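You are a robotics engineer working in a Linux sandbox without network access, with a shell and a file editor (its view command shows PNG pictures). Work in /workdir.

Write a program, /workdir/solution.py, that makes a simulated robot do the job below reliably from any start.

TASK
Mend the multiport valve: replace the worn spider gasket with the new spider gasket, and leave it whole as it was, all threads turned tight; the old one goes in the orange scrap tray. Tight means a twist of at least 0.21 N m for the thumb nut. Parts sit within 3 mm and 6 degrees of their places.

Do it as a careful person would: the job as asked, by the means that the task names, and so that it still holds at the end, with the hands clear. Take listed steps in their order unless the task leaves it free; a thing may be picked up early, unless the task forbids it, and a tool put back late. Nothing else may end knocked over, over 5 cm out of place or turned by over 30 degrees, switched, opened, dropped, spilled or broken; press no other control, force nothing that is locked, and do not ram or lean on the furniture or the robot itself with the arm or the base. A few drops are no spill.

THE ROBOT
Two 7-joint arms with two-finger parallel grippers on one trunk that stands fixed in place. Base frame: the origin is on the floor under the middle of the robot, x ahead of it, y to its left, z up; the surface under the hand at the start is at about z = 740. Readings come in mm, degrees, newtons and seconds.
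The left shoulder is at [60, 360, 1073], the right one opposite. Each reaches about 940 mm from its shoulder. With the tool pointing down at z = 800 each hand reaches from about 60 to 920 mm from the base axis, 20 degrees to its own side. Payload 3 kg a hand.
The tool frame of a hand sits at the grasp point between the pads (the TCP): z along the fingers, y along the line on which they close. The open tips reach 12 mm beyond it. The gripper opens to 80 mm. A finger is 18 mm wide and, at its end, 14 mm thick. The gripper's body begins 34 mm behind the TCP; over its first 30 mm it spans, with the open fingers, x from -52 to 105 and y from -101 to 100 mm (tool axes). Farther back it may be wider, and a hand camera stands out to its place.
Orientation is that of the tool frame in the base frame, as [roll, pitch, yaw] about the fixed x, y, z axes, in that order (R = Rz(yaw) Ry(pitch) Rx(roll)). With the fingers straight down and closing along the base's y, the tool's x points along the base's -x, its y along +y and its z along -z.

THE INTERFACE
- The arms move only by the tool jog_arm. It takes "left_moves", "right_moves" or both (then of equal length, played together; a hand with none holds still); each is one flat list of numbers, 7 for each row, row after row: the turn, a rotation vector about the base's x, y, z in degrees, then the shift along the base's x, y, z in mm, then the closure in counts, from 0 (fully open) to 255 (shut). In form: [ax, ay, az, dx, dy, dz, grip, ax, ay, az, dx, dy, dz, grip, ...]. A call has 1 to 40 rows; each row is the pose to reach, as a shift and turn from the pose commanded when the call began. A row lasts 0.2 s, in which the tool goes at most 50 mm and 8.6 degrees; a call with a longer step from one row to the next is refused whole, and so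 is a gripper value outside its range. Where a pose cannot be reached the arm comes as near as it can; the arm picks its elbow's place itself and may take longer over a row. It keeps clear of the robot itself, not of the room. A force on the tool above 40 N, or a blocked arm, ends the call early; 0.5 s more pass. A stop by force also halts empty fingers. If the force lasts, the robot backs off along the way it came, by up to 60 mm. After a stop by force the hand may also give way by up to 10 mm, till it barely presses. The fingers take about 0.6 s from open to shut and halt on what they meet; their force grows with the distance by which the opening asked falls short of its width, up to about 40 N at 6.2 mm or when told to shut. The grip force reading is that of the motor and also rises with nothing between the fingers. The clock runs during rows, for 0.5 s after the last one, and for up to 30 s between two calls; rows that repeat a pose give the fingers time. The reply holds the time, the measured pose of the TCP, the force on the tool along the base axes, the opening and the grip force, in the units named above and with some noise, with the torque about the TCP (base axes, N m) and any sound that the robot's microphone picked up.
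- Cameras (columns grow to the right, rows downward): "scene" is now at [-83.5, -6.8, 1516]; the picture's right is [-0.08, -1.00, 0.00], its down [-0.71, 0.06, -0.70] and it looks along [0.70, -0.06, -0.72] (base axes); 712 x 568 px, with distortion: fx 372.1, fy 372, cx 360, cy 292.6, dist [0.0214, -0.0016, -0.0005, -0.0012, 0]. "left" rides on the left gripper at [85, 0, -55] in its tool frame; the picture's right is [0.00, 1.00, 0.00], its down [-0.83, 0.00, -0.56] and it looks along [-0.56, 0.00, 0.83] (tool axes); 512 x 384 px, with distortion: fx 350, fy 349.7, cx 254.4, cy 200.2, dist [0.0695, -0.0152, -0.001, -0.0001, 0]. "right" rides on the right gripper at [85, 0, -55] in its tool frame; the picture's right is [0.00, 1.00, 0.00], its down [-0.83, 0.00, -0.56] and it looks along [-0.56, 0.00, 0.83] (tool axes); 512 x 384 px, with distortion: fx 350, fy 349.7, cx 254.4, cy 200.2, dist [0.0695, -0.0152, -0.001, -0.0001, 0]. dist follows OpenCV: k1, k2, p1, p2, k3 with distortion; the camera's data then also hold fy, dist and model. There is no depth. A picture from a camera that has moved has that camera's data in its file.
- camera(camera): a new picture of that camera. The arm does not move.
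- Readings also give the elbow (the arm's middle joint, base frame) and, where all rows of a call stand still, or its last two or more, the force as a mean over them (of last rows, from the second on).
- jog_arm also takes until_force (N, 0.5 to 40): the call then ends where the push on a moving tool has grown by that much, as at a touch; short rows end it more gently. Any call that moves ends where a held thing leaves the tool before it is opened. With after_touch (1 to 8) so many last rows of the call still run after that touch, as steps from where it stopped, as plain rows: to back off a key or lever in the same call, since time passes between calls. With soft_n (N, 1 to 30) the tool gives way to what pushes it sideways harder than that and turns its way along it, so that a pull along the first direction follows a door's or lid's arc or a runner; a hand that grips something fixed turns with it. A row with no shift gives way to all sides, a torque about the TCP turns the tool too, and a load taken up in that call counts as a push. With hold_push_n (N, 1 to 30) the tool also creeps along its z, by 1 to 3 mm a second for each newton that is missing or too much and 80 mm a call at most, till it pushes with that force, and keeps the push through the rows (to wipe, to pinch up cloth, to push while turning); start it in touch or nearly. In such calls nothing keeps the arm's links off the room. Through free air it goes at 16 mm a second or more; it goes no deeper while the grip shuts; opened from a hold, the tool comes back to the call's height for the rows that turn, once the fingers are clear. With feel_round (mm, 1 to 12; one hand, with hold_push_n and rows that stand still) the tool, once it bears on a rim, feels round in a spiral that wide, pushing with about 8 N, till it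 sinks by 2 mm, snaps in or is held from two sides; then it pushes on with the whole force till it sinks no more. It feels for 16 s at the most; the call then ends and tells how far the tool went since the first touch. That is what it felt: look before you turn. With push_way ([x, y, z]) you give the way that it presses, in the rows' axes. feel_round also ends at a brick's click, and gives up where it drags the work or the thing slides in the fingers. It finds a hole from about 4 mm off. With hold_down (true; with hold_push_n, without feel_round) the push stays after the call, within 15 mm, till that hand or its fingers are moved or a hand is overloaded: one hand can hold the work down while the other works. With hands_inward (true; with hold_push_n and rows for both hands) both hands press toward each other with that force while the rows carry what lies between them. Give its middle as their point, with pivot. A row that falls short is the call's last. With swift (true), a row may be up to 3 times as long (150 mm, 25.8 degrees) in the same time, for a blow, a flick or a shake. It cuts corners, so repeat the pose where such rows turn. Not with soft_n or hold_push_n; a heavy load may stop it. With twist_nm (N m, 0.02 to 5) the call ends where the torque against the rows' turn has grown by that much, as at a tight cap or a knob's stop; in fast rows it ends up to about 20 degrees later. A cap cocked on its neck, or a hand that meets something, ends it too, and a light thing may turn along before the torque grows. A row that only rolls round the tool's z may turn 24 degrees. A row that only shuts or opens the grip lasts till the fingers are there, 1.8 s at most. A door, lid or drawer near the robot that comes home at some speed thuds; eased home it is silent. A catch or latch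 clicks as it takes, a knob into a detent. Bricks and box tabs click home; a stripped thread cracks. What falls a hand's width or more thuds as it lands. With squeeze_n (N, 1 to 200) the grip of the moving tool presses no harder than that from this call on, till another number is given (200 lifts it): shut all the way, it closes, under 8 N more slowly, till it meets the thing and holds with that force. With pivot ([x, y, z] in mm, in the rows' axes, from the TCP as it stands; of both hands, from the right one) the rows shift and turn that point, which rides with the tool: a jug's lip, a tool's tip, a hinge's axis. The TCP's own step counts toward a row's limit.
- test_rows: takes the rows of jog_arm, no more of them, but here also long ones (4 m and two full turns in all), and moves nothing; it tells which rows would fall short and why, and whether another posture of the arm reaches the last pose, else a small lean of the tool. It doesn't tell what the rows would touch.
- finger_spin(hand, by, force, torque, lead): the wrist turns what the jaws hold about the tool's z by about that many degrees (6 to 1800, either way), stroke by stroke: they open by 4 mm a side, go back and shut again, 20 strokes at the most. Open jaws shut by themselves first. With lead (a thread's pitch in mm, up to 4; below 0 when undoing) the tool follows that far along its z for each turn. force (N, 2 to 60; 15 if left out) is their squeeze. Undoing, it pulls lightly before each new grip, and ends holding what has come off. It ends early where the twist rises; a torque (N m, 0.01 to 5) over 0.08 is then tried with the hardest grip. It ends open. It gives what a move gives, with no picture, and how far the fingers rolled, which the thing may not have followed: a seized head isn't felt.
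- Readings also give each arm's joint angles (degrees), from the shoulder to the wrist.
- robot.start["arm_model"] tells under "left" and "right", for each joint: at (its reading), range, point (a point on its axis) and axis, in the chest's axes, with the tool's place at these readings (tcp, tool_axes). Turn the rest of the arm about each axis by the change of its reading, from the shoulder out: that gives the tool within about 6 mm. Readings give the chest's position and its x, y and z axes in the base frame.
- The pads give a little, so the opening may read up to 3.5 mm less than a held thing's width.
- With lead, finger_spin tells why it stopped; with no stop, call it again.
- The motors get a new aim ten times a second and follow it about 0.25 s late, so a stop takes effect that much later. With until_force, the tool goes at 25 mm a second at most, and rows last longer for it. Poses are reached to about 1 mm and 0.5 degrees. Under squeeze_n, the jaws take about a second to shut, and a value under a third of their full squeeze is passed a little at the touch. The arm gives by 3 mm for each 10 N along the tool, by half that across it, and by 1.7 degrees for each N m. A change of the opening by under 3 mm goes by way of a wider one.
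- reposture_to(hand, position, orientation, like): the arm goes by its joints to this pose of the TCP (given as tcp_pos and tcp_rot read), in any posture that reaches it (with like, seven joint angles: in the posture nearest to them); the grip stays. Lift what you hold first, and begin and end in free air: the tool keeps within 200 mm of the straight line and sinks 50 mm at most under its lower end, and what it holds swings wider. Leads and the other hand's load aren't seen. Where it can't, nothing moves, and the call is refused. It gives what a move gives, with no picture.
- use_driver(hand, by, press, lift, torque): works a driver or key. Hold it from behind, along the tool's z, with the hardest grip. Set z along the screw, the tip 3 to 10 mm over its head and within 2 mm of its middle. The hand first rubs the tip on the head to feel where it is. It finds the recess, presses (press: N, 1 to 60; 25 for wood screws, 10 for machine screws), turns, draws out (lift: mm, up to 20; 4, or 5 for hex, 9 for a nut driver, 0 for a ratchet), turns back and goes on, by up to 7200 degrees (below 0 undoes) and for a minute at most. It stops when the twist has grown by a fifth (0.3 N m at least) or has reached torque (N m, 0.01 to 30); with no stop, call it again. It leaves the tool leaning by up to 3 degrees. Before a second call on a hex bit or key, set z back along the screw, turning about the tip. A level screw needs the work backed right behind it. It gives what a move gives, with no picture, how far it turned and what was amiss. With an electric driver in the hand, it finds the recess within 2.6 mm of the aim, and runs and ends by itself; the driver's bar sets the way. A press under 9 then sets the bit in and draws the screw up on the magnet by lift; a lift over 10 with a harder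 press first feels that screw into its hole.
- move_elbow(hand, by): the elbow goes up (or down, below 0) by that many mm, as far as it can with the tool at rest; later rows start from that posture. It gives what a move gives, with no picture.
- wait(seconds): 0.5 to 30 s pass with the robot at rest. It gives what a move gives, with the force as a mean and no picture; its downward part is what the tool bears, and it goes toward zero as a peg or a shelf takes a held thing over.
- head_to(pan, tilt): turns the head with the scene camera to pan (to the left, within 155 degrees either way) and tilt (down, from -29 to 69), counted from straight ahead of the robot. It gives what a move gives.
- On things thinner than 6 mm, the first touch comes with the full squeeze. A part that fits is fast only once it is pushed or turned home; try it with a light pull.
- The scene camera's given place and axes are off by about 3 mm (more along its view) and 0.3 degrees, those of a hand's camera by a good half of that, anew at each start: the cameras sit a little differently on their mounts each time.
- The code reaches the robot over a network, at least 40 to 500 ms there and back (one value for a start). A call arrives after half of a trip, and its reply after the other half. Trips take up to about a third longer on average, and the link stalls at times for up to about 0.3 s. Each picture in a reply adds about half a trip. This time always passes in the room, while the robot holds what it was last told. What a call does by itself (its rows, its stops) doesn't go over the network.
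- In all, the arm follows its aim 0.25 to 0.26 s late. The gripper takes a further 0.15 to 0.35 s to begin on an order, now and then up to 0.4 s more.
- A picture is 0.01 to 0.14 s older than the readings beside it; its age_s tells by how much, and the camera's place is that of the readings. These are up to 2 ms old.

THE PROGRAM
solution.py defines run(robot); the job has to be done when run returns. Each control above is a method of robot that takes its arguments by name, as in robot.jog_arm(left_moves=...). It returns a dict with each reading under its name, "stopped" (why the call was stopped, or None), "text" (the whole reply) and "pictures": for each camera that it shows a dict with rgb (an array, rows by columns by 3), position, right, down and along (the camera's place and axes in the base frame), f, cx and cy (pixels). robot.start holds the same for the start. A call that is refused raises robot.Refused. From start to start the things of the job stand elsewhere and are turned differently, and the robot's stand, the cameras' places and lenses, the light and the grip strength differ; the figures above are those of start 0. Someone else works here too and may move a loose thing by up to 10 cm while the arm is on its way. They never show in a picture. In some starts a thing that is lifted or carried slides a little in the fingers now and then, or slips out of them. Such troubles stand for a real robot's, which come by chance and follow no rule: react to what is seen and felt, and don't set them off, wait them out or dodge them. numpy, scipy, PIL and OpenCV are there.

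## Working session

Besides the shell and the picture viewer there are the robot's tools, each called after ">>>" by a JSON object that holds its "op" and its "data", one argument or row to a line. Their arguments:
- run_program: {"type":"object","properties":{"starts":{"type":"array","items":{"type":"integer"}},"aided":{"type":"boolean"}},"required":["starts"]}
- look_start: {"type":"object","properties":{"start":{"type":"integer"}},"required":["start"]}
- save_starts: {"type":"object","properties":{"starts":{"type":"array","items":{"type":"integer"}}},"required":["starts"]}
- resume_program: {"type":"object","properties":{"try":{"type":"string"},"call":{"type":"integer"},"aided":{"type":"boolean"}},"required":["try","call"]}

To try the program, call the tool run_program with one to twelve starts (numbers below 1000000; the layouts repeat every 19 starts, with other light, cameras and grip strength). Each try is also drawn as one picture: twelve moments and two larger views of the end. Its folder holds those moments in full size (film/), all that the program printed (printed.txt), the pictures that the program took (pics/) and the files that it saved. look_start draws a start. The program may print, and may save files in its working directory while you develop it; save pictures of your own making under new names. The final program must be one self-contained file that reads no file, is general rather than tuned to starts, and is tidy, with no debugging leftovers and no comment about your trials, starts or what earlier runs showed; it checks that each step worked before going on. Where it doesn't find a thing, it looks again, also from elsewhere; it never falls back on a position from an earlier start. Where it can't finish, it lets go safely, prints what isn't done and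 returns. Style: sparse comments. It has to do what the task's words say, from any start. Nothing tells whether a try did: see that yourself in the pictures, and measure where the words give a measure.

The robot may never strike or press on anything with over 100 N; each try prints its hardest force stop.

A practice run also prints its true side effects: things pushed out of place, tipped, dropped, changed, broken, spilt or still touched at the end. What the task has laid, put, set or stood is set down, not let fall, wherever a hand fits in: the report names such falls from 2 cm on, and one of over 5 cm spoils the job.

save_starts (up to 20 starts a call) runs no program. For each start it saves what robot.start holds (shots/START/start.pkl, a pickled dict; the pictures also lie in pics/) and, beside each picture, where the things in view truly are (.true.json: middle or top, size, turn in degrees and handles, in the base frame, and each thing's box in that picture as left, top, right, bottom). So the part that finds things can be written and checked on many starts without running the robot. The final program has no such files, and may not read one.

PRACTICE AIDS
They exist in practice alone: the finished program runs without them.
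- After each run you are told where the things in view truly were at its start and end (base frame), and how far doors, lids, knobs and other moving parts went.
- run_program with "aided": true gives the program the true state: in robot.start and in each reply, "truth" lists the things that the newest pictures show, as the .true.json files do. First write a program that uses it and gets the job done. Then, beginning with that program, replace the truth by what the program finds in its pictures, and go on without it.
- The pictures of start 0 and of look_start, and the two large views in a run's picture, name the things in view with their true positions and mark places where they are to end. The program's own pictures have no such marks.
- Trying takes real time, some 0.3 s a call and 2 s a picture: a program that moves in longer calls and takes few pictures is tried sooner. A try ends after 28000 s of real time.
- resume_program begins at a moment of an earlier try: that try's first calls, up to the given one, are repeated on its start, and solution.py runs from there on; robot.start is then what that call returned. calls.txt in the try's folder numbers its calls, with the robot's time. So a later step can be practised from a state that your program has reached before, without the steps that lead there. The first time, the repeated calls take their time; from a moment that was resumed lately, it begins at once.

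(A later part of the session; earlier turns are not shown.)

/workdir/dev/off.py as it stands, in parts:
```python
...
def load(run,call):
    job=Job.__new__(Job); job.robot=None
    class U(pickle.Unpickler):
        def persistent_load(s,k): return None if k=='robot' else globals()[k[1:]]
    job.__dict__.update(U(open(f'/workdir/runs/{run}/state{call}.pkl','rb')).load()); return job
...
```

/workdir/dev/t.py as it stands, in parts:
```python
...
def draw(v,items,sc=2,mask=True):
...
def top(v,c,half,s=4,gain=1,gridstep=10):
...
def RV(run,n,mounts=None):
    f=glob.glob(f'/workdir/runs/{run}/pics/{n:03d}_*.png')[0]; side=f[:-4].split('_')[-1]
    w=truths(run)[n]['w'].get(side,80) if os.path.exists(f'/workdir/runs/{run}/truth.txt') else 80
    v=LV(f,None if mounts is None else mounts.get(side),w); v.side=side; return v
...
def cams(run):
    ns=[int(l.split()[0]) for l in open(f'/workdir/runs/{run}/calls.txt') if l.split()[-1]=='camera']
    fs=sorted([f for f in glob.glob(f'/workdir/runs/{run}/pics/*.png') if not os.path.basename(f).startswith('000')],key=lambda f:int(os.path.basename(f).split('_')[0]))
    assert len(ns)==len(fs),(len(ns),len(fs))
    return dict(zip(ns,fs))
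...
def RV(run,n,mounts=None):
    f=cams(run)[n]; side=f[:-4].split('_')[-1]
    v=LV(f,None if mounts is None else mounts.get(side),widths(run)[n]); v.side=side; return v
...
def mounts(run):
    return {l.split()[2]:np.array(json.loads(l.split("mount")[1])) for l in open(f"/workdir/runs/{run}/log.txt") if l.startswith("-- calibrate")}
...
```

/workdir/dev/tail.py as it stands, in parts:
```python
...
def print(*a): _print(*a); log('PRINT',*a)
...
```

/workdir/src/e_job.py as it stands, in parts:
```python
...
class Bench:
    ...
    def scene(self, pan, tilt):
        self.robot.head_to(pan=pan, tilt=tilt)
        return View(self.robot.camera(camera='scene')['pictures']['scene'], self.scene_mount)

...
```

```bash
cd /workdir; ls runs/027_start129/pics | tail -20; grep -n "slipped" -B22 -A25 runs/027_start129/log.txt | cut -c1-230 | head -90
```

```text
301_right.json
301_right.png
305_right.json
305_right.png
308_right.json
308_right.png
310_right.json
310_right.png
314_right.json
314_right.png
316_right.json
316_right.png
318_right.json
318_right.png
323_right.json
323_right.png
325_right.json
325_right.png
327_right.json
327_right.png
330-#214 664.2 jog right_m=3 p[730.4 -110.0 898.0] r[179.9 -0.4 -176.6] F[0.1 0.6 -0.2] Mz0.01 w62.0 g0.1 j7 22.7
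331-#215 664.2 cam camera=right
332--- lies_at cover True [ 1.11  0.24 -0.09] yaw 0.4 tilt 0.1 q 0.64 
333--- lies_at cover True [ 1.11  0.24 -0.09] yaw 0.4 tilt 0.1 q 0.64 
334-== CHECKPOINT 10 call 215
335-== put_on thumb nut 3
336-#216 668.1 jog right_m=11 p[783.1 -293.5 889.1] r[180.0 0.1 -174.9] F[-0.3 0.3 -0.9] Mz0.05 w79.6 g0.1 j7 4.7
337-#217 668.1 cam camera=right
338--- spot thumb nut 3 [ 826.98 -291.13  740.18] yaw 6.0 tilt 0.0 q [1.   0.23 0.06 0.35]
339--- locate thumb nut 3 [ 826.98 -291.13  740.18] yaw 6.0 tilt 0.0 
340-#218 671.0 jog right_m=6 p[826.4 -290.9 792.3] r[-180.0 0.2 -174.0] F[0.8 -0.4 0.0] Mz-0.01 w40.8 g0.1 j7 3.2
341-#219 671.0 cam camera=right
342-#220 672.9 jog right_m=2 p[827.8 -291.0 797.5] r[179.9 -0.4 -174.0] F[-0.6 0.2 -1.1] Mz-0.02 w40.8 g0.1 j7 3.0
343-#221 674.1 jog right_m=2 p[826.7 -291.2 797.5] r[180.0 0.1 -174.0] F[1.0 -1.3 0.3] Mz-0.03 w40.8 g0.1 j7 3.1
344-#222 676.8 jog right_m=9,until_f=5 p[826.4 -291.3 765.8] r[180.0 0.1 -174.0] F[0.0 0.1 0.3] Mz0.0 w40.8 g0.1 j7 3.1
345--- reach_for thumb nut 3 [ 827.13 -291.12  740.36] yaw 6.0 tilt 0.0 q [0.73 0.92] 
346-== take thumb nut 3
347-#223 678.5 jog right_m=2 p[826.2 -291.0 765.4] r[180.0 0.1 -174.0] F[-0.4 0.9 -0.2] Mz0.02 w28.9 g31.8 j7 3.1
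348-#224 680.2 jog right_m=4,until_f=15 p[826.4 -291.7 785.7] r[180.0 0.1 -174.0] F[0.3 -0.5 -1.7] Mz0.03 w28.9 g32.1 j7 3.0
349-== seat thumb nut 3
350-#225 682.7 jog right_m=27 p[780.9 -259.4 840.8] r[-179.8 0.2 -158.0] F[-0.6 0.4 0.6] Mz0.01 w0.0 g21.4 j7 -7.8
351-     >> stopped in row 9 (right hand): the held thing left the tool; the commanded pose is now the measured one
352:!! MISHAP in seat the thumb nut 3 has slipped out
353:PRINT Trouble: the thumb nut 3 has slipped out.
354-== free_hand
355-#226 684.1 jog right_m=2 p[781.2 -259.4 841.0] r[-179.8 0.2 -158.1] F[-0.5 0.6 0.2] Mz-0.04 w14.1 g0.0 j7 -7.8
356-#227 685.6 jog right_m=3 p[780.8 -259.9 870.6] r[-179.8 0.2 -158.1] F[-0.2 0.2 -0.5] Mz0.01 w14.1 g0.1 j7 -8.1
357-== rescue thumb nut 3
358-== find thumb nut 3
359-#228 693.2 jog right_m=33 p[762.1 -262.3 1028.8] r[-179.8 -29.8 7.6] F[0.6 0.6 0.2] Mz0.02 w80.0 g0.1 j7 -156.0
360-#229 693.2 cam camera=right
361--- sightings [ 815. -355.  752.] t100 q0.76; [ 814. -353.  762.] t98 q0.74; [ 821. -335.  755.] t82 q0.57; [ 820. -333.  766.] t81 q0.52; [ 821. -334.  756.] t79 q0.52;
362-#230 711.1 jog right_m=36 p[783.9 -355.7 871.5] r[179.9 0.1 -179.9] F[-0.5 -0.4 0.3] Mz-0.04 w80.0 g0.1 j7 4.2
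363-#231 711.1 cam camera=right
364-   pair [ 815.71 -352.22  756.75] tilt 84 q 0.70
365-   pair [ 815.26 -353.23  757.03] tilt 89 q 0.66
366-   pair [ 820.59 -332.39  758.56] tilt 96 q 0.46
367-   pair [ 820.96 -335.33  756.09] tilt 83 q 0.42
368-   pair [ 820.98 -335.41  756.04] tilt 83 q 0.41
369-   pair [ 825.01 -343.86  741.05] tilt 18 q 0.30
370--- found thumb nut 3 [ 811.71 -368.66  755.11] yaw 65.7 tilt 84.4 axis [0.24 0.97 0.1 ] 
371-#232 714.3 jog right_m=7 p[585.9 -287.8 890.3] r[180.0 -0.2 -172.4] F[-0.1 0.4 -0.1] Mz-0.02 w80.0 g0.1 j7 4.0
372-#233 714.3 cam camera=right
373--- spot handle [ 627.26 -279.45  739.73] yaw 90.0 tilt 0.1 q [0.94 0.35 0.5  0.94]
374--- lies_at thumb nut 3 False [ 135.75 -183.23  -88.06] yaw 65.8 tilt 84.4 q 0.94 
375--- lies_at thumb nut 3 False [0. 0. 0.] yaw -0.0 tilt 84.4 q 0.94 
376--- option right None
377--- option left None
378-!! MISHAP in rescue the hands cannot get at the thumb nut 3
```

View /workdir/runs/027_start129/film.png

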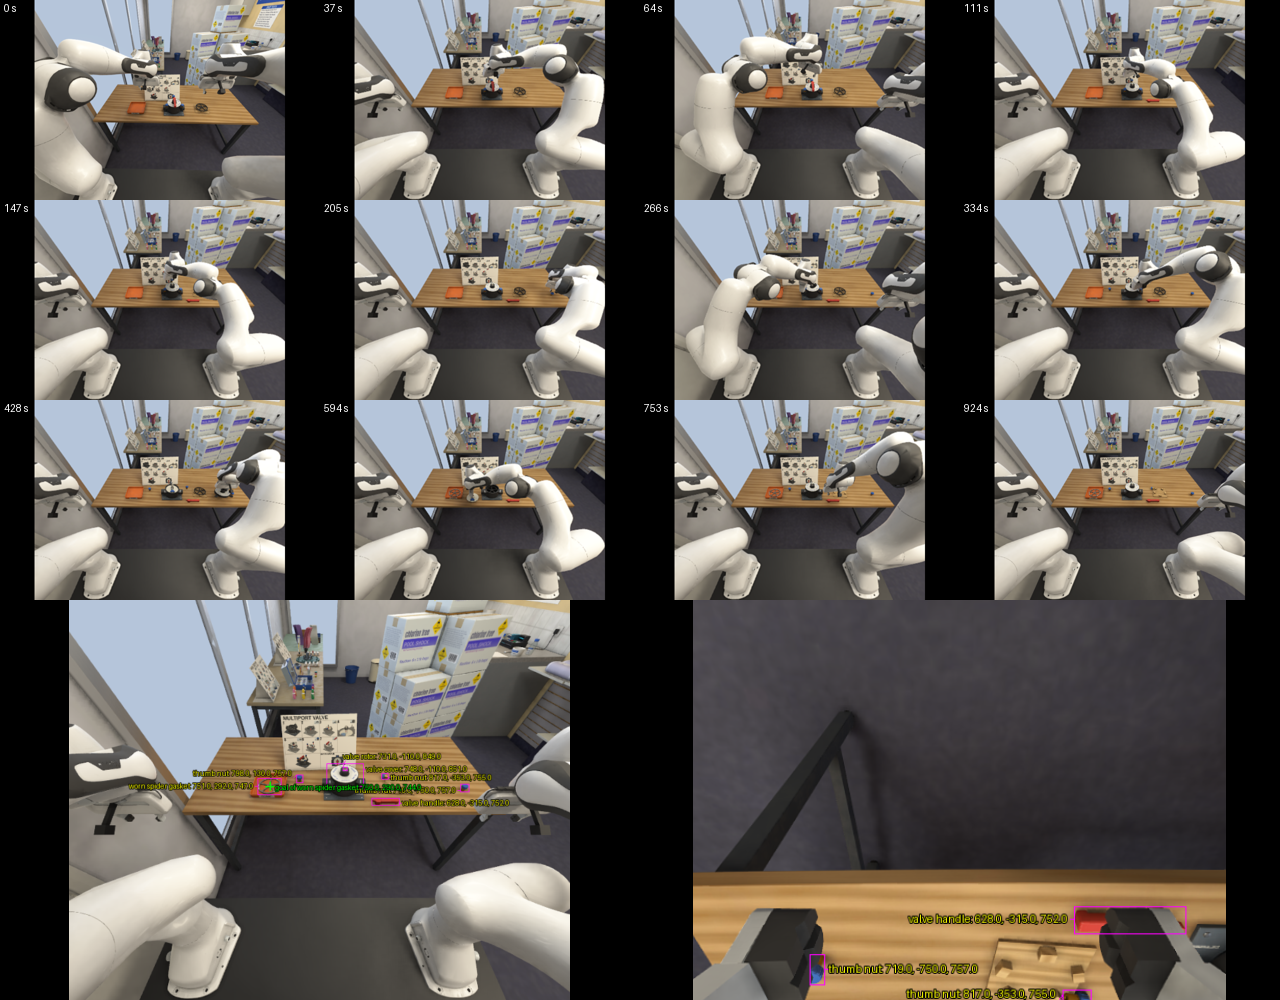

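```bash
cd /workdir; python3 -c "
from PIL import Image
import glob
fs=sorted(glob.glob('runs/027_start129/pics/*right.png'))
print([f.split('/')[-1] for f in fs])
a=[Image.open(f'runs/027_start129/pics/{n}_right.png').convert('RGB').resize((1024,768)) for n in (229,231)]
im=Image.new('RGB',(2048,768)); [im.paste(x,(1024*i,0)) for i,x in enumerate(a)]; im.save('dev/m.png')
"; cat dev/off.py; cat dev/w15.py; cat dev/t.py
```

```text
['000_right.png', '008_right.png', '010_right.png', '013_right.png', '015_right.png', '018_right.png', '035_right.png', '044_right.png', '075_right.png', '132_right.png', '148_right.png', '163_right.png', '194_right.png', '196_right.png', '203_right.png', '211_right.png', '214_right.png', '216_right.png', '218_right.png', '220_right.png', '228_right.png', '238_right.png', '241_right.png', '243_right.png', '249_right.png', '256_right.png', '258_right.png', '260_right.png', '270_right.png', '273_right.png', '275_right.png', '279_right.png', '281_right.png', '283_right.png', '288_right.png', '290_right.png', '292_right.png', '297_right.png', '299_right.png', '301_right.png', '305_right.png', '308_right.png', '310_right.png', '314_right.png', '316_right.png', '318_right.png', '323_right.png', '325_right.png', '327_right.png']
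import sys,pickle,glob,json,time,io
import numpy as np
np.set_printoptions(precision=1,suppress=True,linewidth=200)
for f in sorted(glob.glob('/workdir/src/*.py')): exec(compile(open(f).read(),f,'exec'))
def load(run,call):
    job=Job.__new__(Job); job.robot=None
    class U(pickle.Unpickler):
        def persistent_load(s,k): return None if k=='robot' else globals()[k[1:]]
    job.__dict__.update(U(open(f'/workdir/runs/{run}/state{call}.pkl','rb')).load()); return job
def show(T): return f'{T[:3,3]} yaw {yaw_of(T):.1f} tilt {tilt_of(T):.1f} axis {T[:3,2].round(2).tolist()}'
def posed(p,axis,yaw=0):
    axis=np.array(axis,float); axis/=np.linalg.norm(axis); v=np.cross(UP,axis); a=np.degrees(np.arccos(axis[2]))
    v=v/np.linalg.norm(v)*a if np.linalg.norm(v)>1e-9 else np.array([a,0,0.])
    return nudge([*p,*v])@pose_at(0,yaw)
def trial(job,part,depth=0):
    for arm in job.nearest(part,part.pose[:3,3]):
        t=time.time(); o=sorted(job.pickups(arm,part),key=lambda o:-o[0])
        print(' '*depth,arm.side,len(o),'pickups',round(time.time()-t,1),'s')
        if o: break
    else: return
    for m,T,g in o[:3]: print(' '*depth,'   ',round(m),arm.aim(T),'tip',round(lean_of(g)))
    _,T,part.grip=o[0]; arm.p,arm.yaw,arm.lean=arm.aim(raised(T,30)); arm.load=part
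    t=time.time(); o=sorted(job.setdowns(arm,part),key=lambda o:-o[0]); print(' '*depth,len(o),'setdowns',round(time.time()-t,1),'s')
    for m,T in o[:2]: print(' '*depth,'   ',round(m),arm.aim(T),show(T@inv(part.grip)))
    arm.load=None
    if o:
        part.pose=o[0][1]@inv(part.grip)
        return tilt_of(part.pose)
exec(open('/workdir/dev/off.py').read())
call=int(sys.argv[1])
job=load('026_start22',call); p=job.new; p.fitted=False
for t in job.things: print(t.name,t.pose[:3,3])
p.pose=posed([684.6,-264.9,778.4],[.34,-.51,.79],-142); trial(job,p)
p.pose=posed([635.3,63.8,753.4],[-.02,-.2,.98],-140); trial(job,p)
import sys,json,glob,os
sys.path.insert(0,'/workdir/dev')
import numpy as np
np.set_printoptions(precision=2,suppress=True,linewidth=200)
for f in sorted(glob.glob('/workdir/src/[a-c]_*.py')): exec(open(f).read())
CAM=np.eye(4); CAM[:3,:3]=np.array([[0,1,0],[-0.8273,0,-0.5618],[-0.5618,0,0.8273]]).T; CAM[:3,3]=[85,0,-55]
def LV(f,mount=None,opening=80):
    c=json.load(open(f.replace('.png','.json'))); c['rgb']=cv2.imread(f)[:,:,::-1].copy()
    mount=np.zeros(6) if mount is None else mount
    v=View(c,mount)
    if 'scene' not in f: v=View(c,mount,v.given@inv(CAM),opening)
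    v.raw=c['rgb']; v.name=f
    return v
def show(T): return f'{T[:3,3]} yaw {yaw_of(T):.2f} tilt {tilt_of(T):.2f}'
def draw(v,items,sc=2,mask=True):
    im=cv2.resize(v.raw[:,:,::-1],None,fx=sc,fy=sc,interpolation=cv2.INTER_CUBIC)
    if mask:
        cs,_=cv2.findContours(cv2.resize(v.clear,None,fx=sc,fy=sc,interpolation=0),cv2.RETR_LIST,cv2.CHAIN_APPROX_NONE); cv2.drawContours(im,cs,-1,(255,0,255),1)
    for model,T in items:
        for s in model:
            P=s.outline(apply(inv(T),v.camera[:3,3]))[:,:3]
            for u in v.project(apply(T,P)):
                cv2.circle(im,tuple(np.round(((u+.5)*sc-.5)*16).astype(int).tolist()),18,(0,255,0),-1,cv2.LINE_AA,4)
    return im if 'scene' in v.name else im[::-1,::-1].copy()
def grid(ims,cols,out='/workdir/dev/m.png'):
    ims=[cv2.resize(i,ims[0].shape[1::-1]) for i in ims]
    while len(ims)%cols: ims.append(np.zeros_like(ims[0]))
    cv2.imwrite(out,np.vstack([np.hstack(ims[i:i+cols]) for i in range(0,len(ims),cols)]))
def top(v,c,half,s=4,gain=1,gridstep=10):
    g=(np.arange(int(2*half*s))+.5)/s-half
    Y,X=np.meshgrid(-g,-g)
    uv=v.project(np.c_[X.ravel()+c[0],Y.ravel()+c[1],np.full(X.size,c[2])]).reshape(X.shape+(2,)).astype(np.float32)
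    im=cv2.remap(v.raw[:,:,::-1],uv[...,0],uv[...,1],cv2.INTER_CUBIC)
    im=(im.astype(np.float32)*gain).clip(0,255).astype(np.uint8)
    if gridstep:
        for a in range(-int(half//gridstep)*gridstep,int(half)+1,gridstep):
            for b in range(-int(half//gridstep)*gridstep,int(half)+1,gridstep):
                cv2.circle(im,(int((half-b)*s),int((half-a)*s)),2 if a==0 or b==0 else 1,(0,255,255),-1)
    return im
import re
def truths(run):
    return {j['n']:j for j in map(json.loads,open(f'/workdir/runs/{run}/truth.txt'))}
def RV(run,n,mounts=None):
    f=glob.glob(f'/workdir/runs/{run}/pics/{n:03d}_*.png')[0]; side=f[:-4].split('_')[-1]
    w=truths(run)[n]['w'].get(side,80) if os.path.exists(f'/workdir/runs/{run}/truth.txt') else 80
    v=LV(f,None if mounts is None else mounts.get(side),w); v.side=side; return v
import functools
@functools.lru_cache(None)
def cams(run):
    ns=[int(l.split()[0]) for l in open(f'/workdir/runs/{run}/calls.txt') if l.split()[-1]=='camera']
    fs=sorted([f for f in glob.glob(f'/workdir/runs/{run}/pics/*.png') if not os.path.basename(f).startswith('000')],key=lambda f:int(os.path.basename(f).split('_')[0]))
    assert len(ns)==len(fs),(len(ns),len(fs))
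    return dict(zip(ns,fs))
@functools.lru_cache(None)
def widths(run):
    w={'left':80,'right':80}; out={}
    for l in open(f'/workdir/runs/{run}/log.txt'):
        m=re.match(r'#(\d+) \S+ jog (left|right).* w([\d.-]+) g',l)
        if m: w[m[2]]=float(m[3])
        m=re.match(r'#(\d+) \S+ cam camera=(\w+)',l)
        if m: out[int(m[1])]=w.get(m[2],80)
    return out
def RV(run,n,mounts=None):
    f=cams(run)[n]; side=f[:-4].split('_')[-1]
    v=LV(f,None if mounts is None else mounts.get(side),widths(run)[n]); v.side=side; return v
VV={0:(680,-110),1:(680,-60),2:(730,-110),3:(680,-110),4:(780,-110),5:(780,40),6:(680,40),7:(730,40),8:(680,-10),9:(730,-110),10:(680,-110),11:(680,-60),12:(780,-60),13:(780,-110),14:(680,-160),15:(730,-110),16:(730,-110),17:(680,40),18:(680,-60)}
def vmodel(rd=69.3,zd=109.6,rn=14.4,z0=116.5,z1=129.8,rc=92.1,an=125):
    return [arc(rd,zd,zd,'pale')]+[arc(rn,z0,z1,'blue',polar(rc,a),gap=2) for a in (0,an,-an)]
@functools.lru_cache(None)
def cal15(s):
    run=f'015_start{s}'; M={'left':np.zeros(6),'right':np.zeros(6)}; V=VV[s]
    vs=[RV(run,n,M) for n in cams(run) if 4<n<34]
    vs=[v for v in vs if np.linalg.norm(v.project(np.array([[*V,850]]))[0]-[256,192])<90]
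    T,q=fit(vs,vmodel(),pose_at([*V,740]),[.3,.3,.3,.01,.01,.1],mounts=list(M.values()))
    return M,vs
@functools.lru_cache(None)
def cal0():
    m=np.zeros(6); vs=[LV(f'/workdir/runs/002_start0/pics/{n:03d}_right.png',m) for n in (14,16,19,21)]
    fit(vs,vmodel(),pose_at([680,-110,740]),[.2,.2,.2,.01,.01,.1],mounts=[m]); return m,vs
def resid(vs,model,T):
    e=np.concatenate([((v.project(apply(T,e[:,:3]))-e[:,5:7])*e[:,3:5]).sum(1) for v in vs for e in [edges(v,model,T,3)]])
    return np.mean(e**2/(e**2+.5))
def tune(model,base,data,slack,iters=3,d=.4,skip=()):
    data=[list(x) for x in data]
    def cost(k):
        out=[]
        for x in data:
            T,q=fit(x[0],model(**k),x[1],slack,reaches=(2.5,)); out.append(resid(x[0],model(**k),T))
        return np.mean(out)
    for it in range(iters):
        for k in base:
            if k in skip: continue
            c=[cost({**base,k:base[k]+e}) for e in (-d,0,d)]
            base[k]=float(base[k]+np.clip(d/2*(c[0]-c[2])/max(c[0]-2*c[1]+c[2],1e-6),-2*d,2*d))
        print({k:round(v,2) for k,v in base.items()},round(cost(base),3))
    return base
def plane(v,T,half,s=4,gain=1,gridstep=10):
    g=(np.arange(int(2*half*s))+.5)/s-half
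    Y,X=np.meshgrid(-g,-g)
    uv=v.project(apply(T,np.c_[X.ravel(),Y.ravel(),np.zeros(X.size)])).reshape(X.shape+(2,)).astype(np.float32)
    im=(cv2.remap(v.raw[:,:,::-1],uv[...,0],uv[...,1],cv2.INTER_CUBIC).astype(np.float32)*gain).clip(0,255).astype(np.uint8)
    for a in range(-int(half//gridstep)*gridstep,int(half)+1,gridstep):
        for b in range(-int(half//gridstep)*gridstep,int(half)+1,gridstep):
            cv2.circle(im,(int((half-b)*s),int((half-a)*s)),2 if a==0 or b==0 else 1,(0,255,255),-1)
    return im
def mounts(run):
    return {l.split()[2]:np.array(json.loads(l.split("mount")[1])) for l in open(f"/workdir/runs/{run}/log.txt") if l.startswith("-- calibrate")}
OFF={'handle':(-36,0,12),'cover':(16,0,23.5),'rotor':(0,0,42),'nut':(0,0,17),'worn':(0,0,3.5),'new':(0,0,3.5)}
def tpose(run,n,key,near=None):
    c=[o for o in truths(run)[n]['truth'] if key in o['name'] and 'centre' in o]
    if near is not None: c.sort(key=lambda o:np.linalg.norm(np.array(o['centre'])-near))
    o=c[0]; return pose_at(o['centre'],o['yaw']+90)@pose_at(-np.array(OFF[key],float))Traceback (most recent call last):
  File "<string>", line 6, in <module>
    a=[Image.open(f'runs/027_start129/pics/{n}_right.png').convert('RGB').resize((1024,768)) for n in (229,231)]
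       ~~~~~~~~~~^^^^^^^^^^^^^^^^^^^^^^^^^^^^^^^^^^^^^^^^^
    fp = builtins.open(filename, "rb")
FileNotFoundError: [Errno 2] No such file or directory: 'runs/027_start129/pics/229_right.png'
```

```bash
cd /workdir; cat > dev/w20.py <<'E'
exec(open('/workdir/dev/t.py').read())
run='027_start129'; M=mounts(run)
print([ (n,f.split('/')[-1]) for n,f in cams(run).items()][:14])
vs=[RV(run,n,M) for n in (229,231)]
ims=[draw(v,[]) for v in vs]
c=np.array([761,-419,760.])
ims2=[top(vs[0],c,128,4,gridstep=20), top(vs[1],c,128,4,gridstep=20)]
cv2.imwrite('dev/m.png',np.vstack([np.hstack(ims),np.hstack(ims2)]))
E
python3 dev/w20.py
```

```text
[(4, '005_scene.png'), (6, '008_right.png'), (8, '010_right.png'), (10, '013_right.png'), (12, '015_right.png'), (14, '018_right.png'), (20, '026_left.png'), (22, '029_left.png'), (24, '031_left.png'), (27, '035_right.png'), (33, '044_right.png'), (55, '075_right.png'), (78, '104_left.png'), (101, '132_right.png')]
```

View /workdir/dev/m.png

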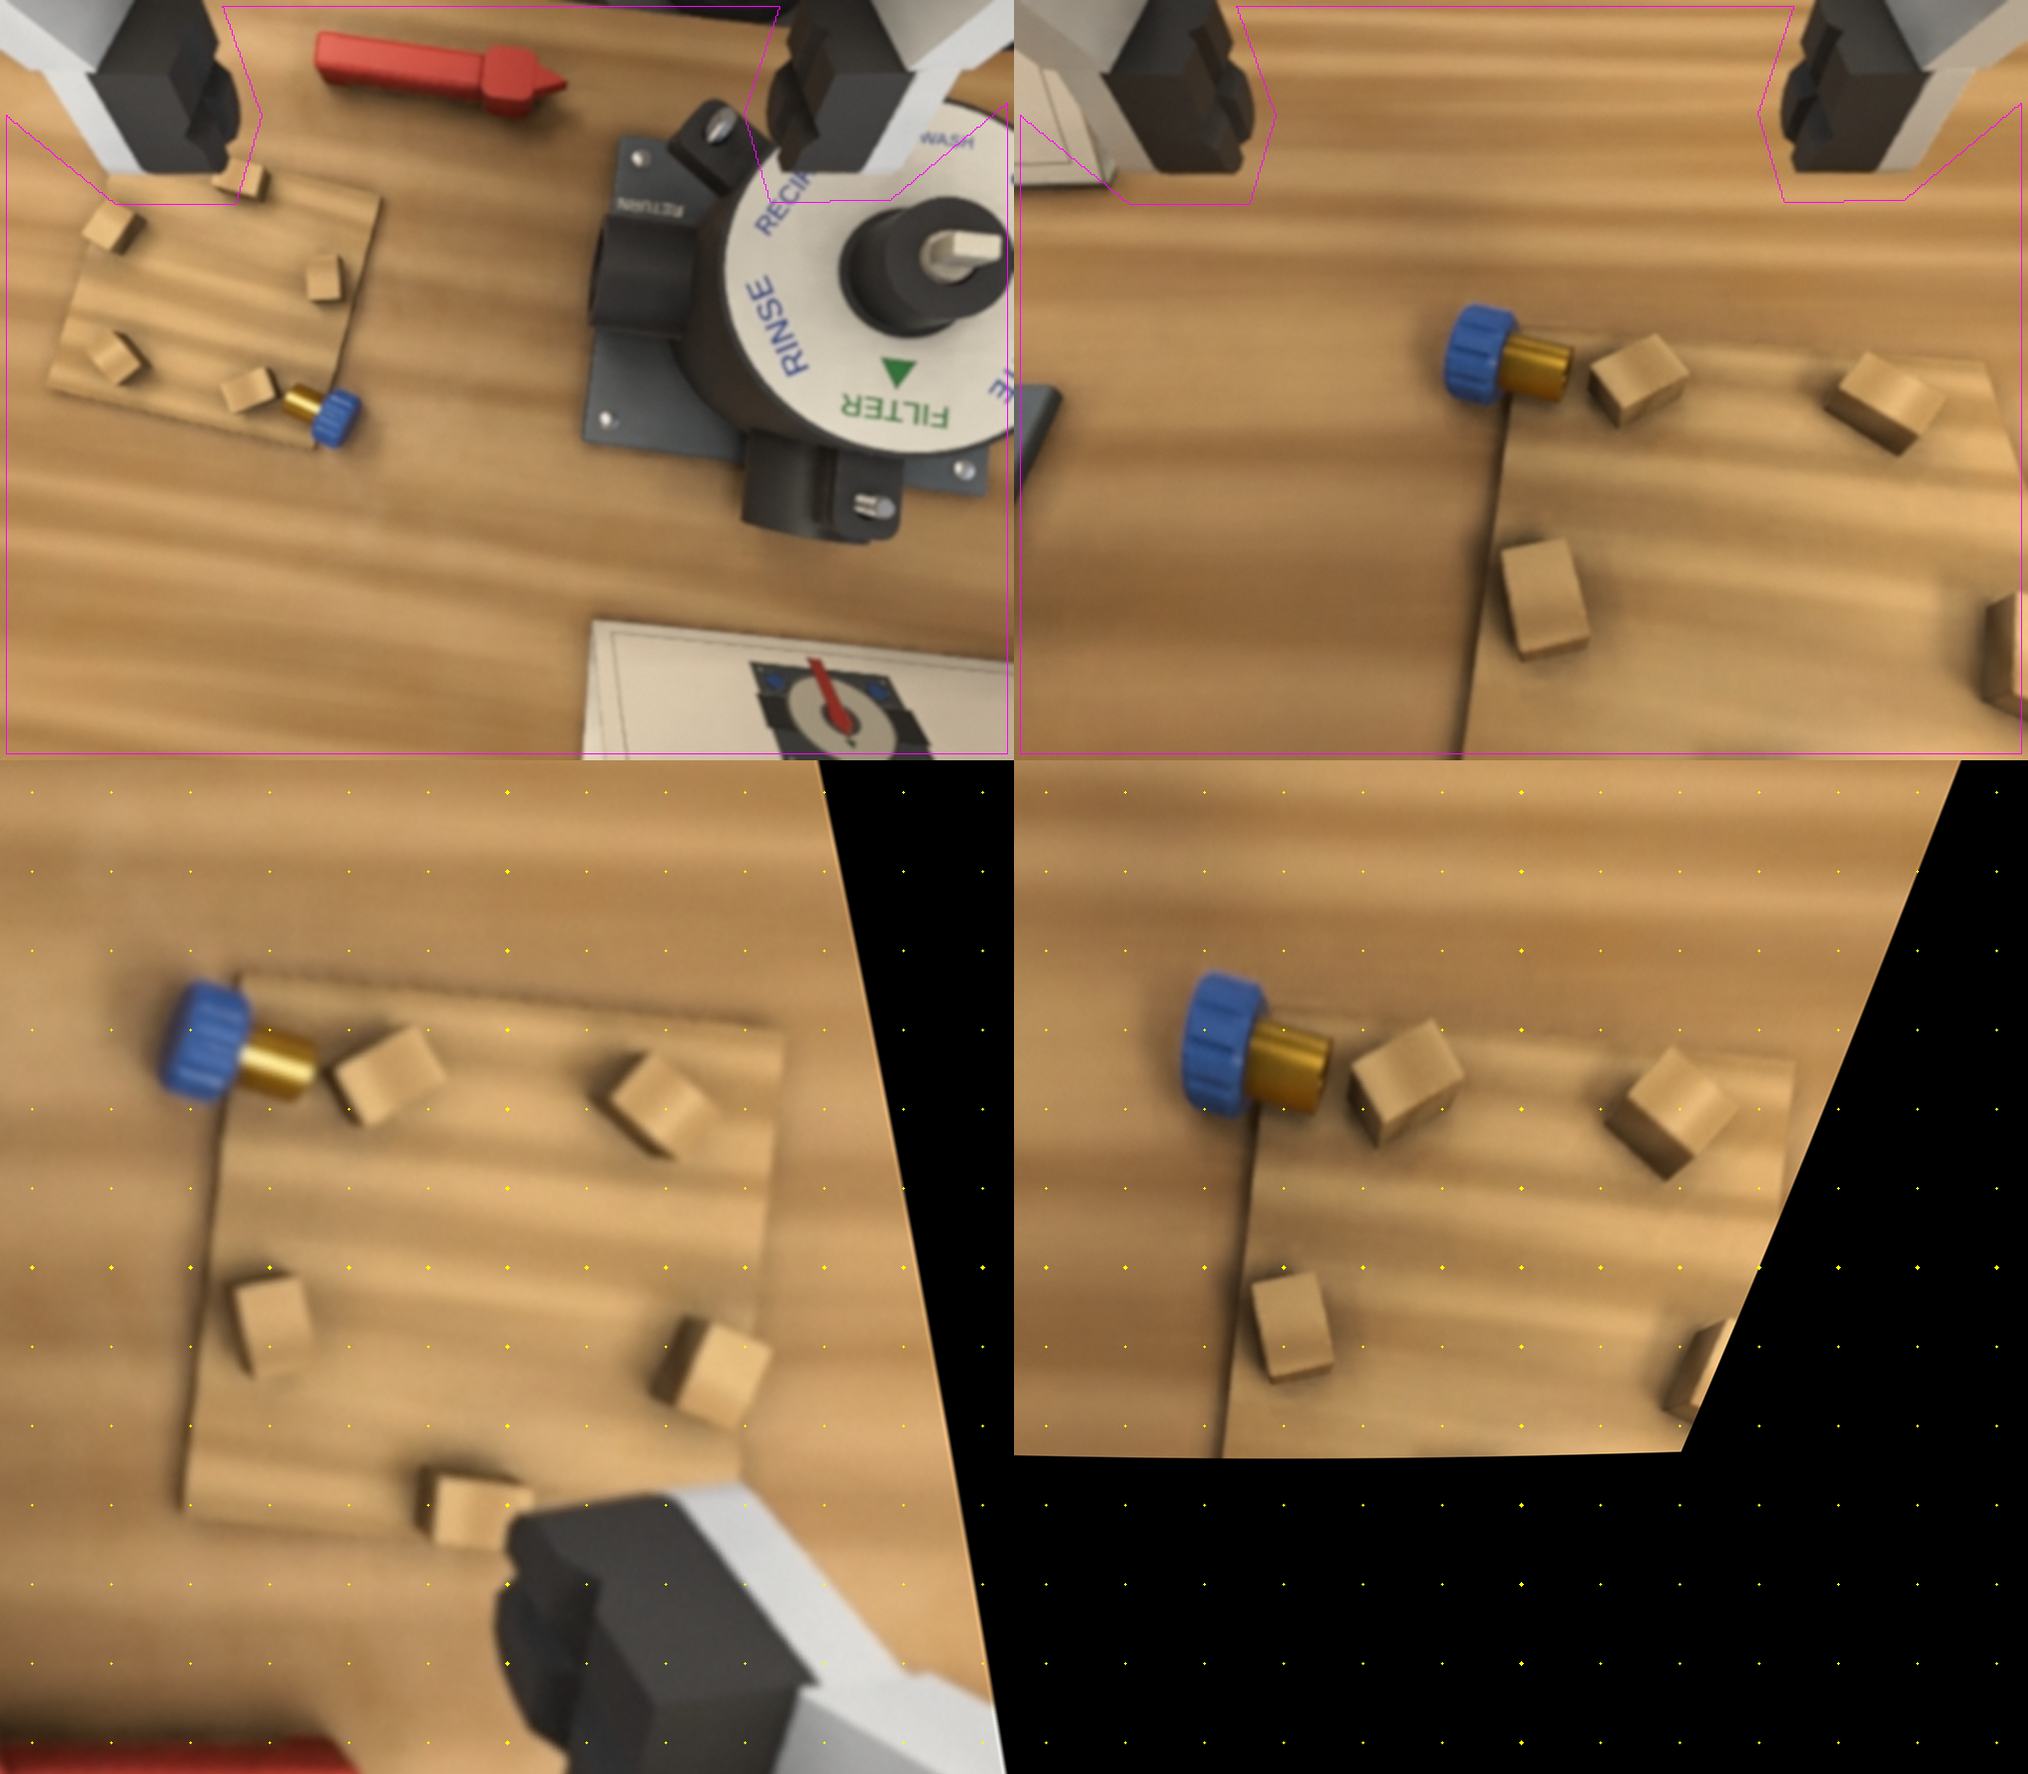

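```bash
cd /workdir; ls shots; python3 - <<'E'
import json,glob
for s in (0,1,2,5,12,14):
    f=glob.glob(f'shots/{s}/pics/*scene.true.json')[0]
    j=json.load(open(f))
    j=j if isinstance(j,list) else j.get('things',j)
    for o in j:
        if s==0 or 'gasket' in o['name'] or 'board' in o['name'] or 'rest' in o['name']: print(s,o)
E
grep -h "locate new gasket" runs/027*/log.txt
```

```text
0
1
10
11
12
13
14
15
16
17
18
2
3
4
5
6
7
8
9
0 {'name': 'new spider gasket', 'centre': [660.0, -496.0, 763.0], 'size': [124.0, 124.0, 7.0], 'yaw': -120.0, 'tilt': 0, 'foot_top_z': [760.0, 767.0], 'box': [483, 265, 529, 297]}
0 {'name': 'valve cover', 'centre': [696.0, -110.0, 851.0], 'size': [187.0, 177.0, 47.0], 'yaw': -90.0, 'tilt': 0, 'foot_top_z': [828.0, 875.0], 'box': [342, 241, 409, 285]}
0 {'name': 'valve handle', 'centre': [644.0, -110.0, 887.0], 'size': [26.0, 136.0, 24.0], 'yaw': -90.0, 'tilt': 3, 'foot_top_z': [872.0, 903.0], 'box': [369, 239, 383, 280]}
0 {'name': 'thumb nut', 'centre': [772.0, -110.0, 853.0], 'size': [30.0, 30.0, 34.0], 'yaw': -90.0, 'tilt': 0, 'foot_top_z': [836.0, 870.0], 'box': [365, 231, 375, 245]}
0 {'name': 'thumb nut', 'centre': [627.0, -35.0, 853.0], 'size': [30.0, 30.0, 34.0], 'yaw': -90.0, 'tilt': 0, 'foot_top_z': [836.0, 870.0], 'box': [341, 266, 353, 281]}
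0 {'name': 'thumb nut', 'centre': [627.0, -185.0, 853.0], 'size': [30.0, 30.0, 34.0], 'yaw': -90.0, 'tilt': 0, 'foot_top_z': [836.0, 870.0], 'box': [399, 263, 411, 278]}
0 {'name': 'scrap', 'top': [700.0, 290.0, 744.0], 'size': [169.0, 169.0], 'yaw': -90.0}
0 {'name': 'orange scrap tray', 'centre': [700.0, 290.0, 752.0], 'size': [175.0, 175.0, 25.0], 'yaw': -90.0, 'tilt': 0, 'foot_top_z': [740.0, 765.0], 'box': [195, 265, 267, 316]}
0 {'name': 'gasket board', 'centre': [660.0, -496.0, 750.0], 'size': [144.0, 144.0, 20.0], 'yaw': -120.0, 'tilt': 0, 'foot_top_z': [740.0, 760.0], 'box': [474, 263, 533, 310]}
1 {'name': 'new spider gasket', 'centre': [686.0, -444.0, 763.0], 'size': [124.0, 124.0, 7.0], 'yaw': -90.0, 'tilt': 0, 'foot_top_z': [760.0, 767.0], 'box': [477, 354, 521, 385]}
1 {'name': 'gasket board', 'centre': [686.0, -444.0, 750.0], 'size': [144.0, 144.0, 20.0], 'yaw': -90.0, 'tilt': 0, 'foot_top_z': [740.0, 760.0], 'box': [466, 356, 531, 394]}
2 {'name': 'new spider gasket', 'centre': [840.0, -533.0, 763.0], 'size': [124.0, 124.0, 7.0], 'yaw': -65.0, 'tilt': 0, 'foot_top_z': [760.0, 767.0], 'box': [501, 249, 543, 276]}
5 {'name': 'new spider gasket', 'centre': [797.0, -276.0, 763.0], 'size': [124.0, 124.0, 7.0], 'yaw': -82.0, 'tilt': 0, 'foot_top_z': [760.0, 767.0], 'box': [423, 292, 459, 316]}
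5 {'name': 'gasket board', 'centre': [796.0, -276.0, 750.0], 'size': [144.0, 144.0, 20.0], 'yaw': -82.0, 'tilt': 0, 'foot_top_z': [740.0, 760.0], 'box': [416, 293, 466, 323]}
12 {'name': 'new spider gasket', 'centre': [783.0, -326.0, 763.0], 'size': [124.0, 124.0, 7.0], 'yaw': -80.0, 'tilt': 0, 'foot_top_z': [760.0, 767.0], 'box': [409, 330, 441, 353]}
14 {'name': 'new spider gasket', 'centre': [781.0, -551.0, 763.0], 'size': [124.0, 124.0, 7.0], 'yaw': -54.0, 'tilt': 0, 'foot_top_z': [760.0, 767.0], 'box': [448, 316, 481, 337]}
-- locate new gasket [ 660.28 -496.51  760.08] yaw 41.6 tilt 0.0 
-- locate new gasket [ 660.42 -496.6   760.3 ] yaw 41.6 tilt 0.0 
-- locate new gasket [ 661.79 -485.22  760.41] yaw 8.7 tilt 0.1 
-- locate new gasket [ 661.92 -485.51  760.89] yaw 8.7 tilt 0.2 
-- locate new gasket [ 813.69 -384.94  760.32] yaw 59.1 tilt 0.2 
-- locate new gasket [ 813.66 -384.7   760.27] yaw 59.1 tilt 0.2 
-- locate new gasket [ 687.53 -322.72  761.35] yaw 47.3 tilt 0.3 
-- locate new gasket [ 687.77 -322.65  761.36] yaw 47.3 tilt 0.3 
-- locate new gasket [ 735.19 -301.55  760.65] yaw 14.5 tilt 0.2 
-- locate new gasket [ 735.35 -301.54  760.72] yaw 14.5 tilt 0.2 
-- locate new gasket [ 742.85 -555.8   760.9 ] yaw 12.7 tilt 0.2 
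-- locate new gasket [ 742.79 -555.79  761.07] yaw 12.7 tilt 0.2 
-- locate new gasket [ 766.76 -448.14  760.71] yaw 30.5 tilt 0.1 
-- locate new gasket [ 766.72 -448.18  760.96] yaw 30.5 tilt 0.1 
-- locate new gasket [ 780.98 -326.03  761.07] yaw 10.3 tilt 0.1 
-- locate new gasket [ 780.85 -324.66  761.21] yaw 10.0 tilt 0.1 
-- locate new gasket [ 759.21 -419.23  760.46] yaw 65.9 tilt 0.1 
-- locate new gasket [ 759.22 -419.36  760.47] yaw 66.0 tilt 0.1 
-- locate new gasket [ 776.96 -493.73  760.89] yaw 17.4 tilt 0.1 
-- locate new gasket [ 776.72 -493.65  760.89] yaw 17.5 tilt 0.1 
-- locate new gasket [ 752.49 -396.34  761.22] yaw 39.3 tilt 0.2 
-- locate new gasket [ 752.44 -396.46  761.26] yaw 39.3 tilt 0.2 
-- locate new gasket [ 660.98 -371.86  760.99] yaw 7.7 tilt 0.2 
-- locate new gasket [ 660.9  -372.02  761.14] yaw 7.7 tilt 0.1 
```

```bash
cd /workdir; grep -n "put_on handle" -A60 runs/027_start114/log.txt | cut -c1-200 | head -100
```

```text
593:== put_on handle
594-#382 1038.1 jog right_m=12 p[616.5 91.3 889.3] r[-179.9 0.0 -140.7] F[0.6 0.2 0.3] Mz0.02 w80.1 g0.1 j7 17.4
595-#383 1038.1 cam camera=right
596--- spot handle [652.78 121.03 740.13] yaw 44.9 tilt 0.0 q [0.72 0.33 0.59 0.88]
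597--- locate handle [652.78 121.03 740.13] yaw 44.9 tilt 0.0 
598-#384 1042.3 jog right_m=7 p[652.8 120.1 786.2] r[-179.8 0.1 -134.8] F[0.2 -0.2 -0.4] Mz-0.02 w44.6 g0.1 j7 9.6
599-#385 1042.3 cam camera=right
600-!! MISHAP in reach_for the handle is no longer where it was
601-PRINT Trouble: the handle is no longer where it was.
602-== free_hand
603-#386 1043.7 jog right_m=2 p[652.9 120.1 786.0] r[-179.8 0.1 -134.8] F[0.7 0.1 0.4] Mz0.04 w58.8 g0.1 j7 9.5
604-#387 1044.9 jog right_m=3 p[653.7 120.4 815.5] r[-179.8 0.2 -134.9] F[0.4 0.1 0.3] Mz0.06 w58.8 g0.1 j7 9.4
605-== rescue handle
606-== find handle
607-#388 1052.4 jog right_m=34 p[640.6 108.9 1029.0] r[179.7 -30.0 39.4] F[-0.5 -0.3 0.7] Mz-0.01 w79.9 g0.1 j7 -142.7
608-#389 1052.4 cam camera=right
609--- sightings [625.  93. 754.] t2 q1.00; [625.  93. 751.] t1 q1.00; [625.  93. 749.] t3 q1.00; [625.  93. 754.] t2 q1.00; [625.  93. 751.] t1 q1.00;
610-#390 1074.6 jog right_m=33 p[599.1 72.0 872.3] r[179.9 0.1 -141.0] F[0.3 0.2 -0.2] Mz-0.01 w79.9 g0.0 j7 18.9
611-#391 1074.6 cam camera=right
612-   pair [625.91  94.3  750.01] tilt 1 q 0.88
613-   pair [625.86  94.25 750.19] tilt 1 q 0.90
614-   pair [625.82  94.22 750.3 ] tilt 1 q 0.91
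615-   pair [625.91  94.29 750.03] tilt 1 q 0.88
616-   pair [625.68  94.08 750.77] tilt 1 q 0.98
617-   pair [625.81  94.2  750.35] tilt 1 q 0.91
618--- found handle [650.97 119.6  738.55] yaw 44.9 tilt 1.1 axis [ 0.02 -0.01  1.  ] 
619-#392 1076.8 jog right_m=6 p[651.2 237.0 882.7] r[179.8 12.0 -134.5] F[-0.3 0.1 -0.3] Mz0.02 w79.9 g0.1 j7 10.5
620-#393 1076.8 cam camera=right
621--- spot worn gasket [699.84 287.92 744.29] yaw -0.1 tilt 0.4 q [0.83 0.25 0.21 0.17]
622-#394 1078.6 jog right_m=3 p[650.4 237.1 877.6] r[179.8 12.1 -134.6] F[0.0 -0.6 -0.1] Mz0.01 w79.9 g0.0 j7 10.9
623-#395 1078.6 cam camera=right
624--- spot scrap tray [701.51 290.25 738.65] yaw -0.0 tilt 0.5 q [0.83 0.19 0.39 0.23]
625--- lies_at handle False [ -30.16  230.15 -138.83] yaw 44.9 tilt 1.1 q 0.23 
626--- lies_at handle True [ 0.    0.   -1.65] yaw 0.0 tilt 1.1 q 0.23 
627:== put_on handle
628-#396 1081.3 jog right_m=6 p[617.8 90.1 890.0] r[179.9 0.2 -140.7] F[-0.6 0.4 0.0] Mz0.0 w79.9 g0.1 j7 17.6
629-#397 1081.3 cam camera=right
630--- spot handle [652.81 121.13 740.09] yaw 44.9 tilt 0.0 q [0.75 0.3  0.59 0.92]
631--- locate handle [652.81 121.13 740.09] yaw 44.9 tilt 0.0 
632-#398 1085.7 jog right_m=7 p[654.7 119.9 785.3] r[-179.8 -0.1 -134.9] F[-0.5 -0.7 -0.2] Mz0.0 w45.1 g0.1 j7 9.0
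633-#399 1085.7 cam camera=right
634-!! MISHAP in reach_for the handle is no longer where it was
635-PRINT Trouble: the handle is no longer where it was.
636-== free_hand
637-#400 1087.2 jog right_m=2 p[654.7 119.8 785.4] r[-179.9 -0.1 -134.9] F[0.2 -1.3 -0.5] Mz0.0 w59.0 g0.0 j7 9.0
638-#401 1088.3 jog right_m=3 p[653.9 120.6 815.6] r[-179.9 -0.1 -134.9] F[-0.6 0.7 -0.1] Mz-0.02 w59.0 g0.1 j7 9.0
639-== rescue handle
640-== find handle
641-#402 1095.7 jog right_m=34 p[640.7 109.3 1029.2] r[-179.9 -29.9 39.3] F[-0.6 0.1 -0.5] Mz0.02 w80.2 g0.1 j7 -143.0
642-#403 1095.7 cam camera=right
643--- sightings [625.  93. 750.] t2 q1.00; [626.  93. 751.] t1 q1.00; [625.  93. 750.] t0 q1.00; [625.  93. 748.] t4 q1.00; [625.  93. 750.] t1 q1.00;
644-#404 1116.6 jog right_m=33 p[598.4 72.4 867.8] r[179.9 0.0 -141.0] F[-1.3 0.3 -0.8] Mz0.0 w80.2 g0.0 j7 19.3
645-#405 1116.6 cam camera=right
646-   pair [626.48  94.74 748.07] tilt 3 q 0.88
647-   pair [626.48  94.74 748.07] tilt 3 q 0.88
648-   pair [626.48  94.74 748.05] tilt 3 q 0.88
649-   pair [626.47  94.74 748.09] tilt 3 q 0.88
650-   pair [626.49  94.74 748.05] tilt 3 q 0.88
651-   pair [625.69  93.56 751.58] tilt 4 q 0.88
652--- found handle [651.65 118.23 739.05] yaw 44.7 tilt 3.5 axis [-0.03  0.05  1.  ] 
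653-#406 1118.8 jog right_m=6 p[649.8 238.3 883.4] r[-179.6 12.1 -134.2] F[-0.2 0.1 0.2] Mz0.01 w80.2 g0.0 j7 10.4
654-#407 1118.8 cam camera=right
655--- spot worn gasket [699.6  288.36 743.98] yaw -0.3 tilt 0.5 q [0.83 0.26 0.24 0.17]
656-#408 1120.7 jog right_m=3 p[650.6 240.0 876.7] r[-179.7 12.0 -134.1] F[0.4 0.1 -0.1] Mz0.01 w80.2 g0.1 j7 9.8
657-#409 1120.7 cam camera=right
658--- spot scrap tray [703.09 290.08 738.47] yaw 0.4 tilt 0.9 q [0.74 0.25 0.22 0.13]
659--- lies_at handle False [ -29.48  228.78 -138.33] yaw 44.8 tilt 3.5 q 0.13 
660--- lies_at handle True [ 0.    0.   -1.15] yaw -0.0 tilt 3.5 q 0.13 
661:== put_on handle
662-#410 1123.3 jog right_m=6 p[616.5 90.2 889.8] r[-179.9 0.1 -140.8] F[0.0 -0.5 0.3] Mz-0.01 w80.2 g0.0 j7 17.5
663-#411 1123.3 cam camera=right
664--- spot handle [652.69 121.08 740.08] yaw 44.9 tilt 0.0 q [0.78 0.33 0.58 0.91]
665--- locate handle [652.69 121.08 740.08] yaw 44.9 tilt 0.0 
666-#412 1127.3 jog right_m=7 p[652.8 121.7 786.3] r[-179.9 0.0 -134.9] F[0.1 -0.8 -0.5] Mz-0.01 w45.0 g0.0 j7 9.6
667-#413 1127.3 cam camera=right
668-!! MISHAP in reach_for the handle is no longer where it was
669-PRINT Trouble: the handle is no longer where it was.
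670-== free_hand
671-#414 1128.8 jog right_m=2 p[652.7 121.6 785.4] r[-179.9 0.0 -134.9] F[-0.4 0.2 -1.0] Mz0.04 w59.1 g0.1 j7 9.6
672-#415 1130.0 jog right_m=3 p[652.6 120.4 815.5] r[-179.9 0.0 -134.9] F[-0.5 0.0 0.3] Mz-0.01 w59.1 g0.1 j7 9.5
673-== rescue handle
674-== find handle
675-#416 1137.4 jog right_m=34 p[640.2 109.6 1029.4] r[179.9 -30.1 39.2] F[0.1 0.5 -0.4] Mz0.03 w80.1 g0.0 j7 -142.3
676-#417 1137.4 cam camera=right
677--- sightings [625.  93. 749.] t1 q1.00; [625.  93. 751.] t0 q1.00; [626.  93. 753.] t2 q1.00; [626.  93. 754.] t3 q1.00; [625.  93. 752.] t2 q1.00;
678-#418 1157.8 jog right_m=33 p[599.1 71.1 867.7] r[179.9 0.0 -141.0] F[-0.1 0.5 -0.2] Mz-0.02 w80.1 g0.0 j7 19.1
679-#419 1157.8 cam camera=right
680-   pair [626.56  94.94 747.88] tilt 3 q 0.86
681-   pair [626.56  94.94 747.87] tilt 3 q 0.86
682-   pair [626.56  94.94 747.87] tilt 3 q 0.86
683-   pair [626.56  94.94 747.87] tilt 3 q 0.86
684-   pair [626.56  94.94 747.88] tilt 3 q 0.86
685-   pair [625.75  93.64 751.69] tilt 3 q 0.91
686--- found handle [651.58 118.37 739.01] yaw 44.8 tilt 3.1 axis [-0.02  0.05  1.  ] 
687-#420 1160.0 jog right_m=6 p[649.2 236.0 880.6] r[180.0 12.0 -134.3] F[0.6 0.1 0.1] Mz0.01 w80.1 g0.1 j7 10.6
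688-#421 1160.0 cam camera=right
689--- spot worn gasket [699.76 288.22 744.39] yaw -0.2 tilt 0.3 q [0.83 0.26 0.21 0.18]
690-#422 1162.1 jog right_m=4 p[636.4 221.6 858.3] r[-179.8 24.1 -134.1] F[0.7 -0.9 0.2] Mz0.03 w80.1 g0.0 j7 22.9
691-#423 1162.1 cam camera=right
692--- spot scrap tray [702.12 291.1  738.42] yaw 0.1 tilt 0.6 q [0.81 0.83 0.46 0.5 ]
```

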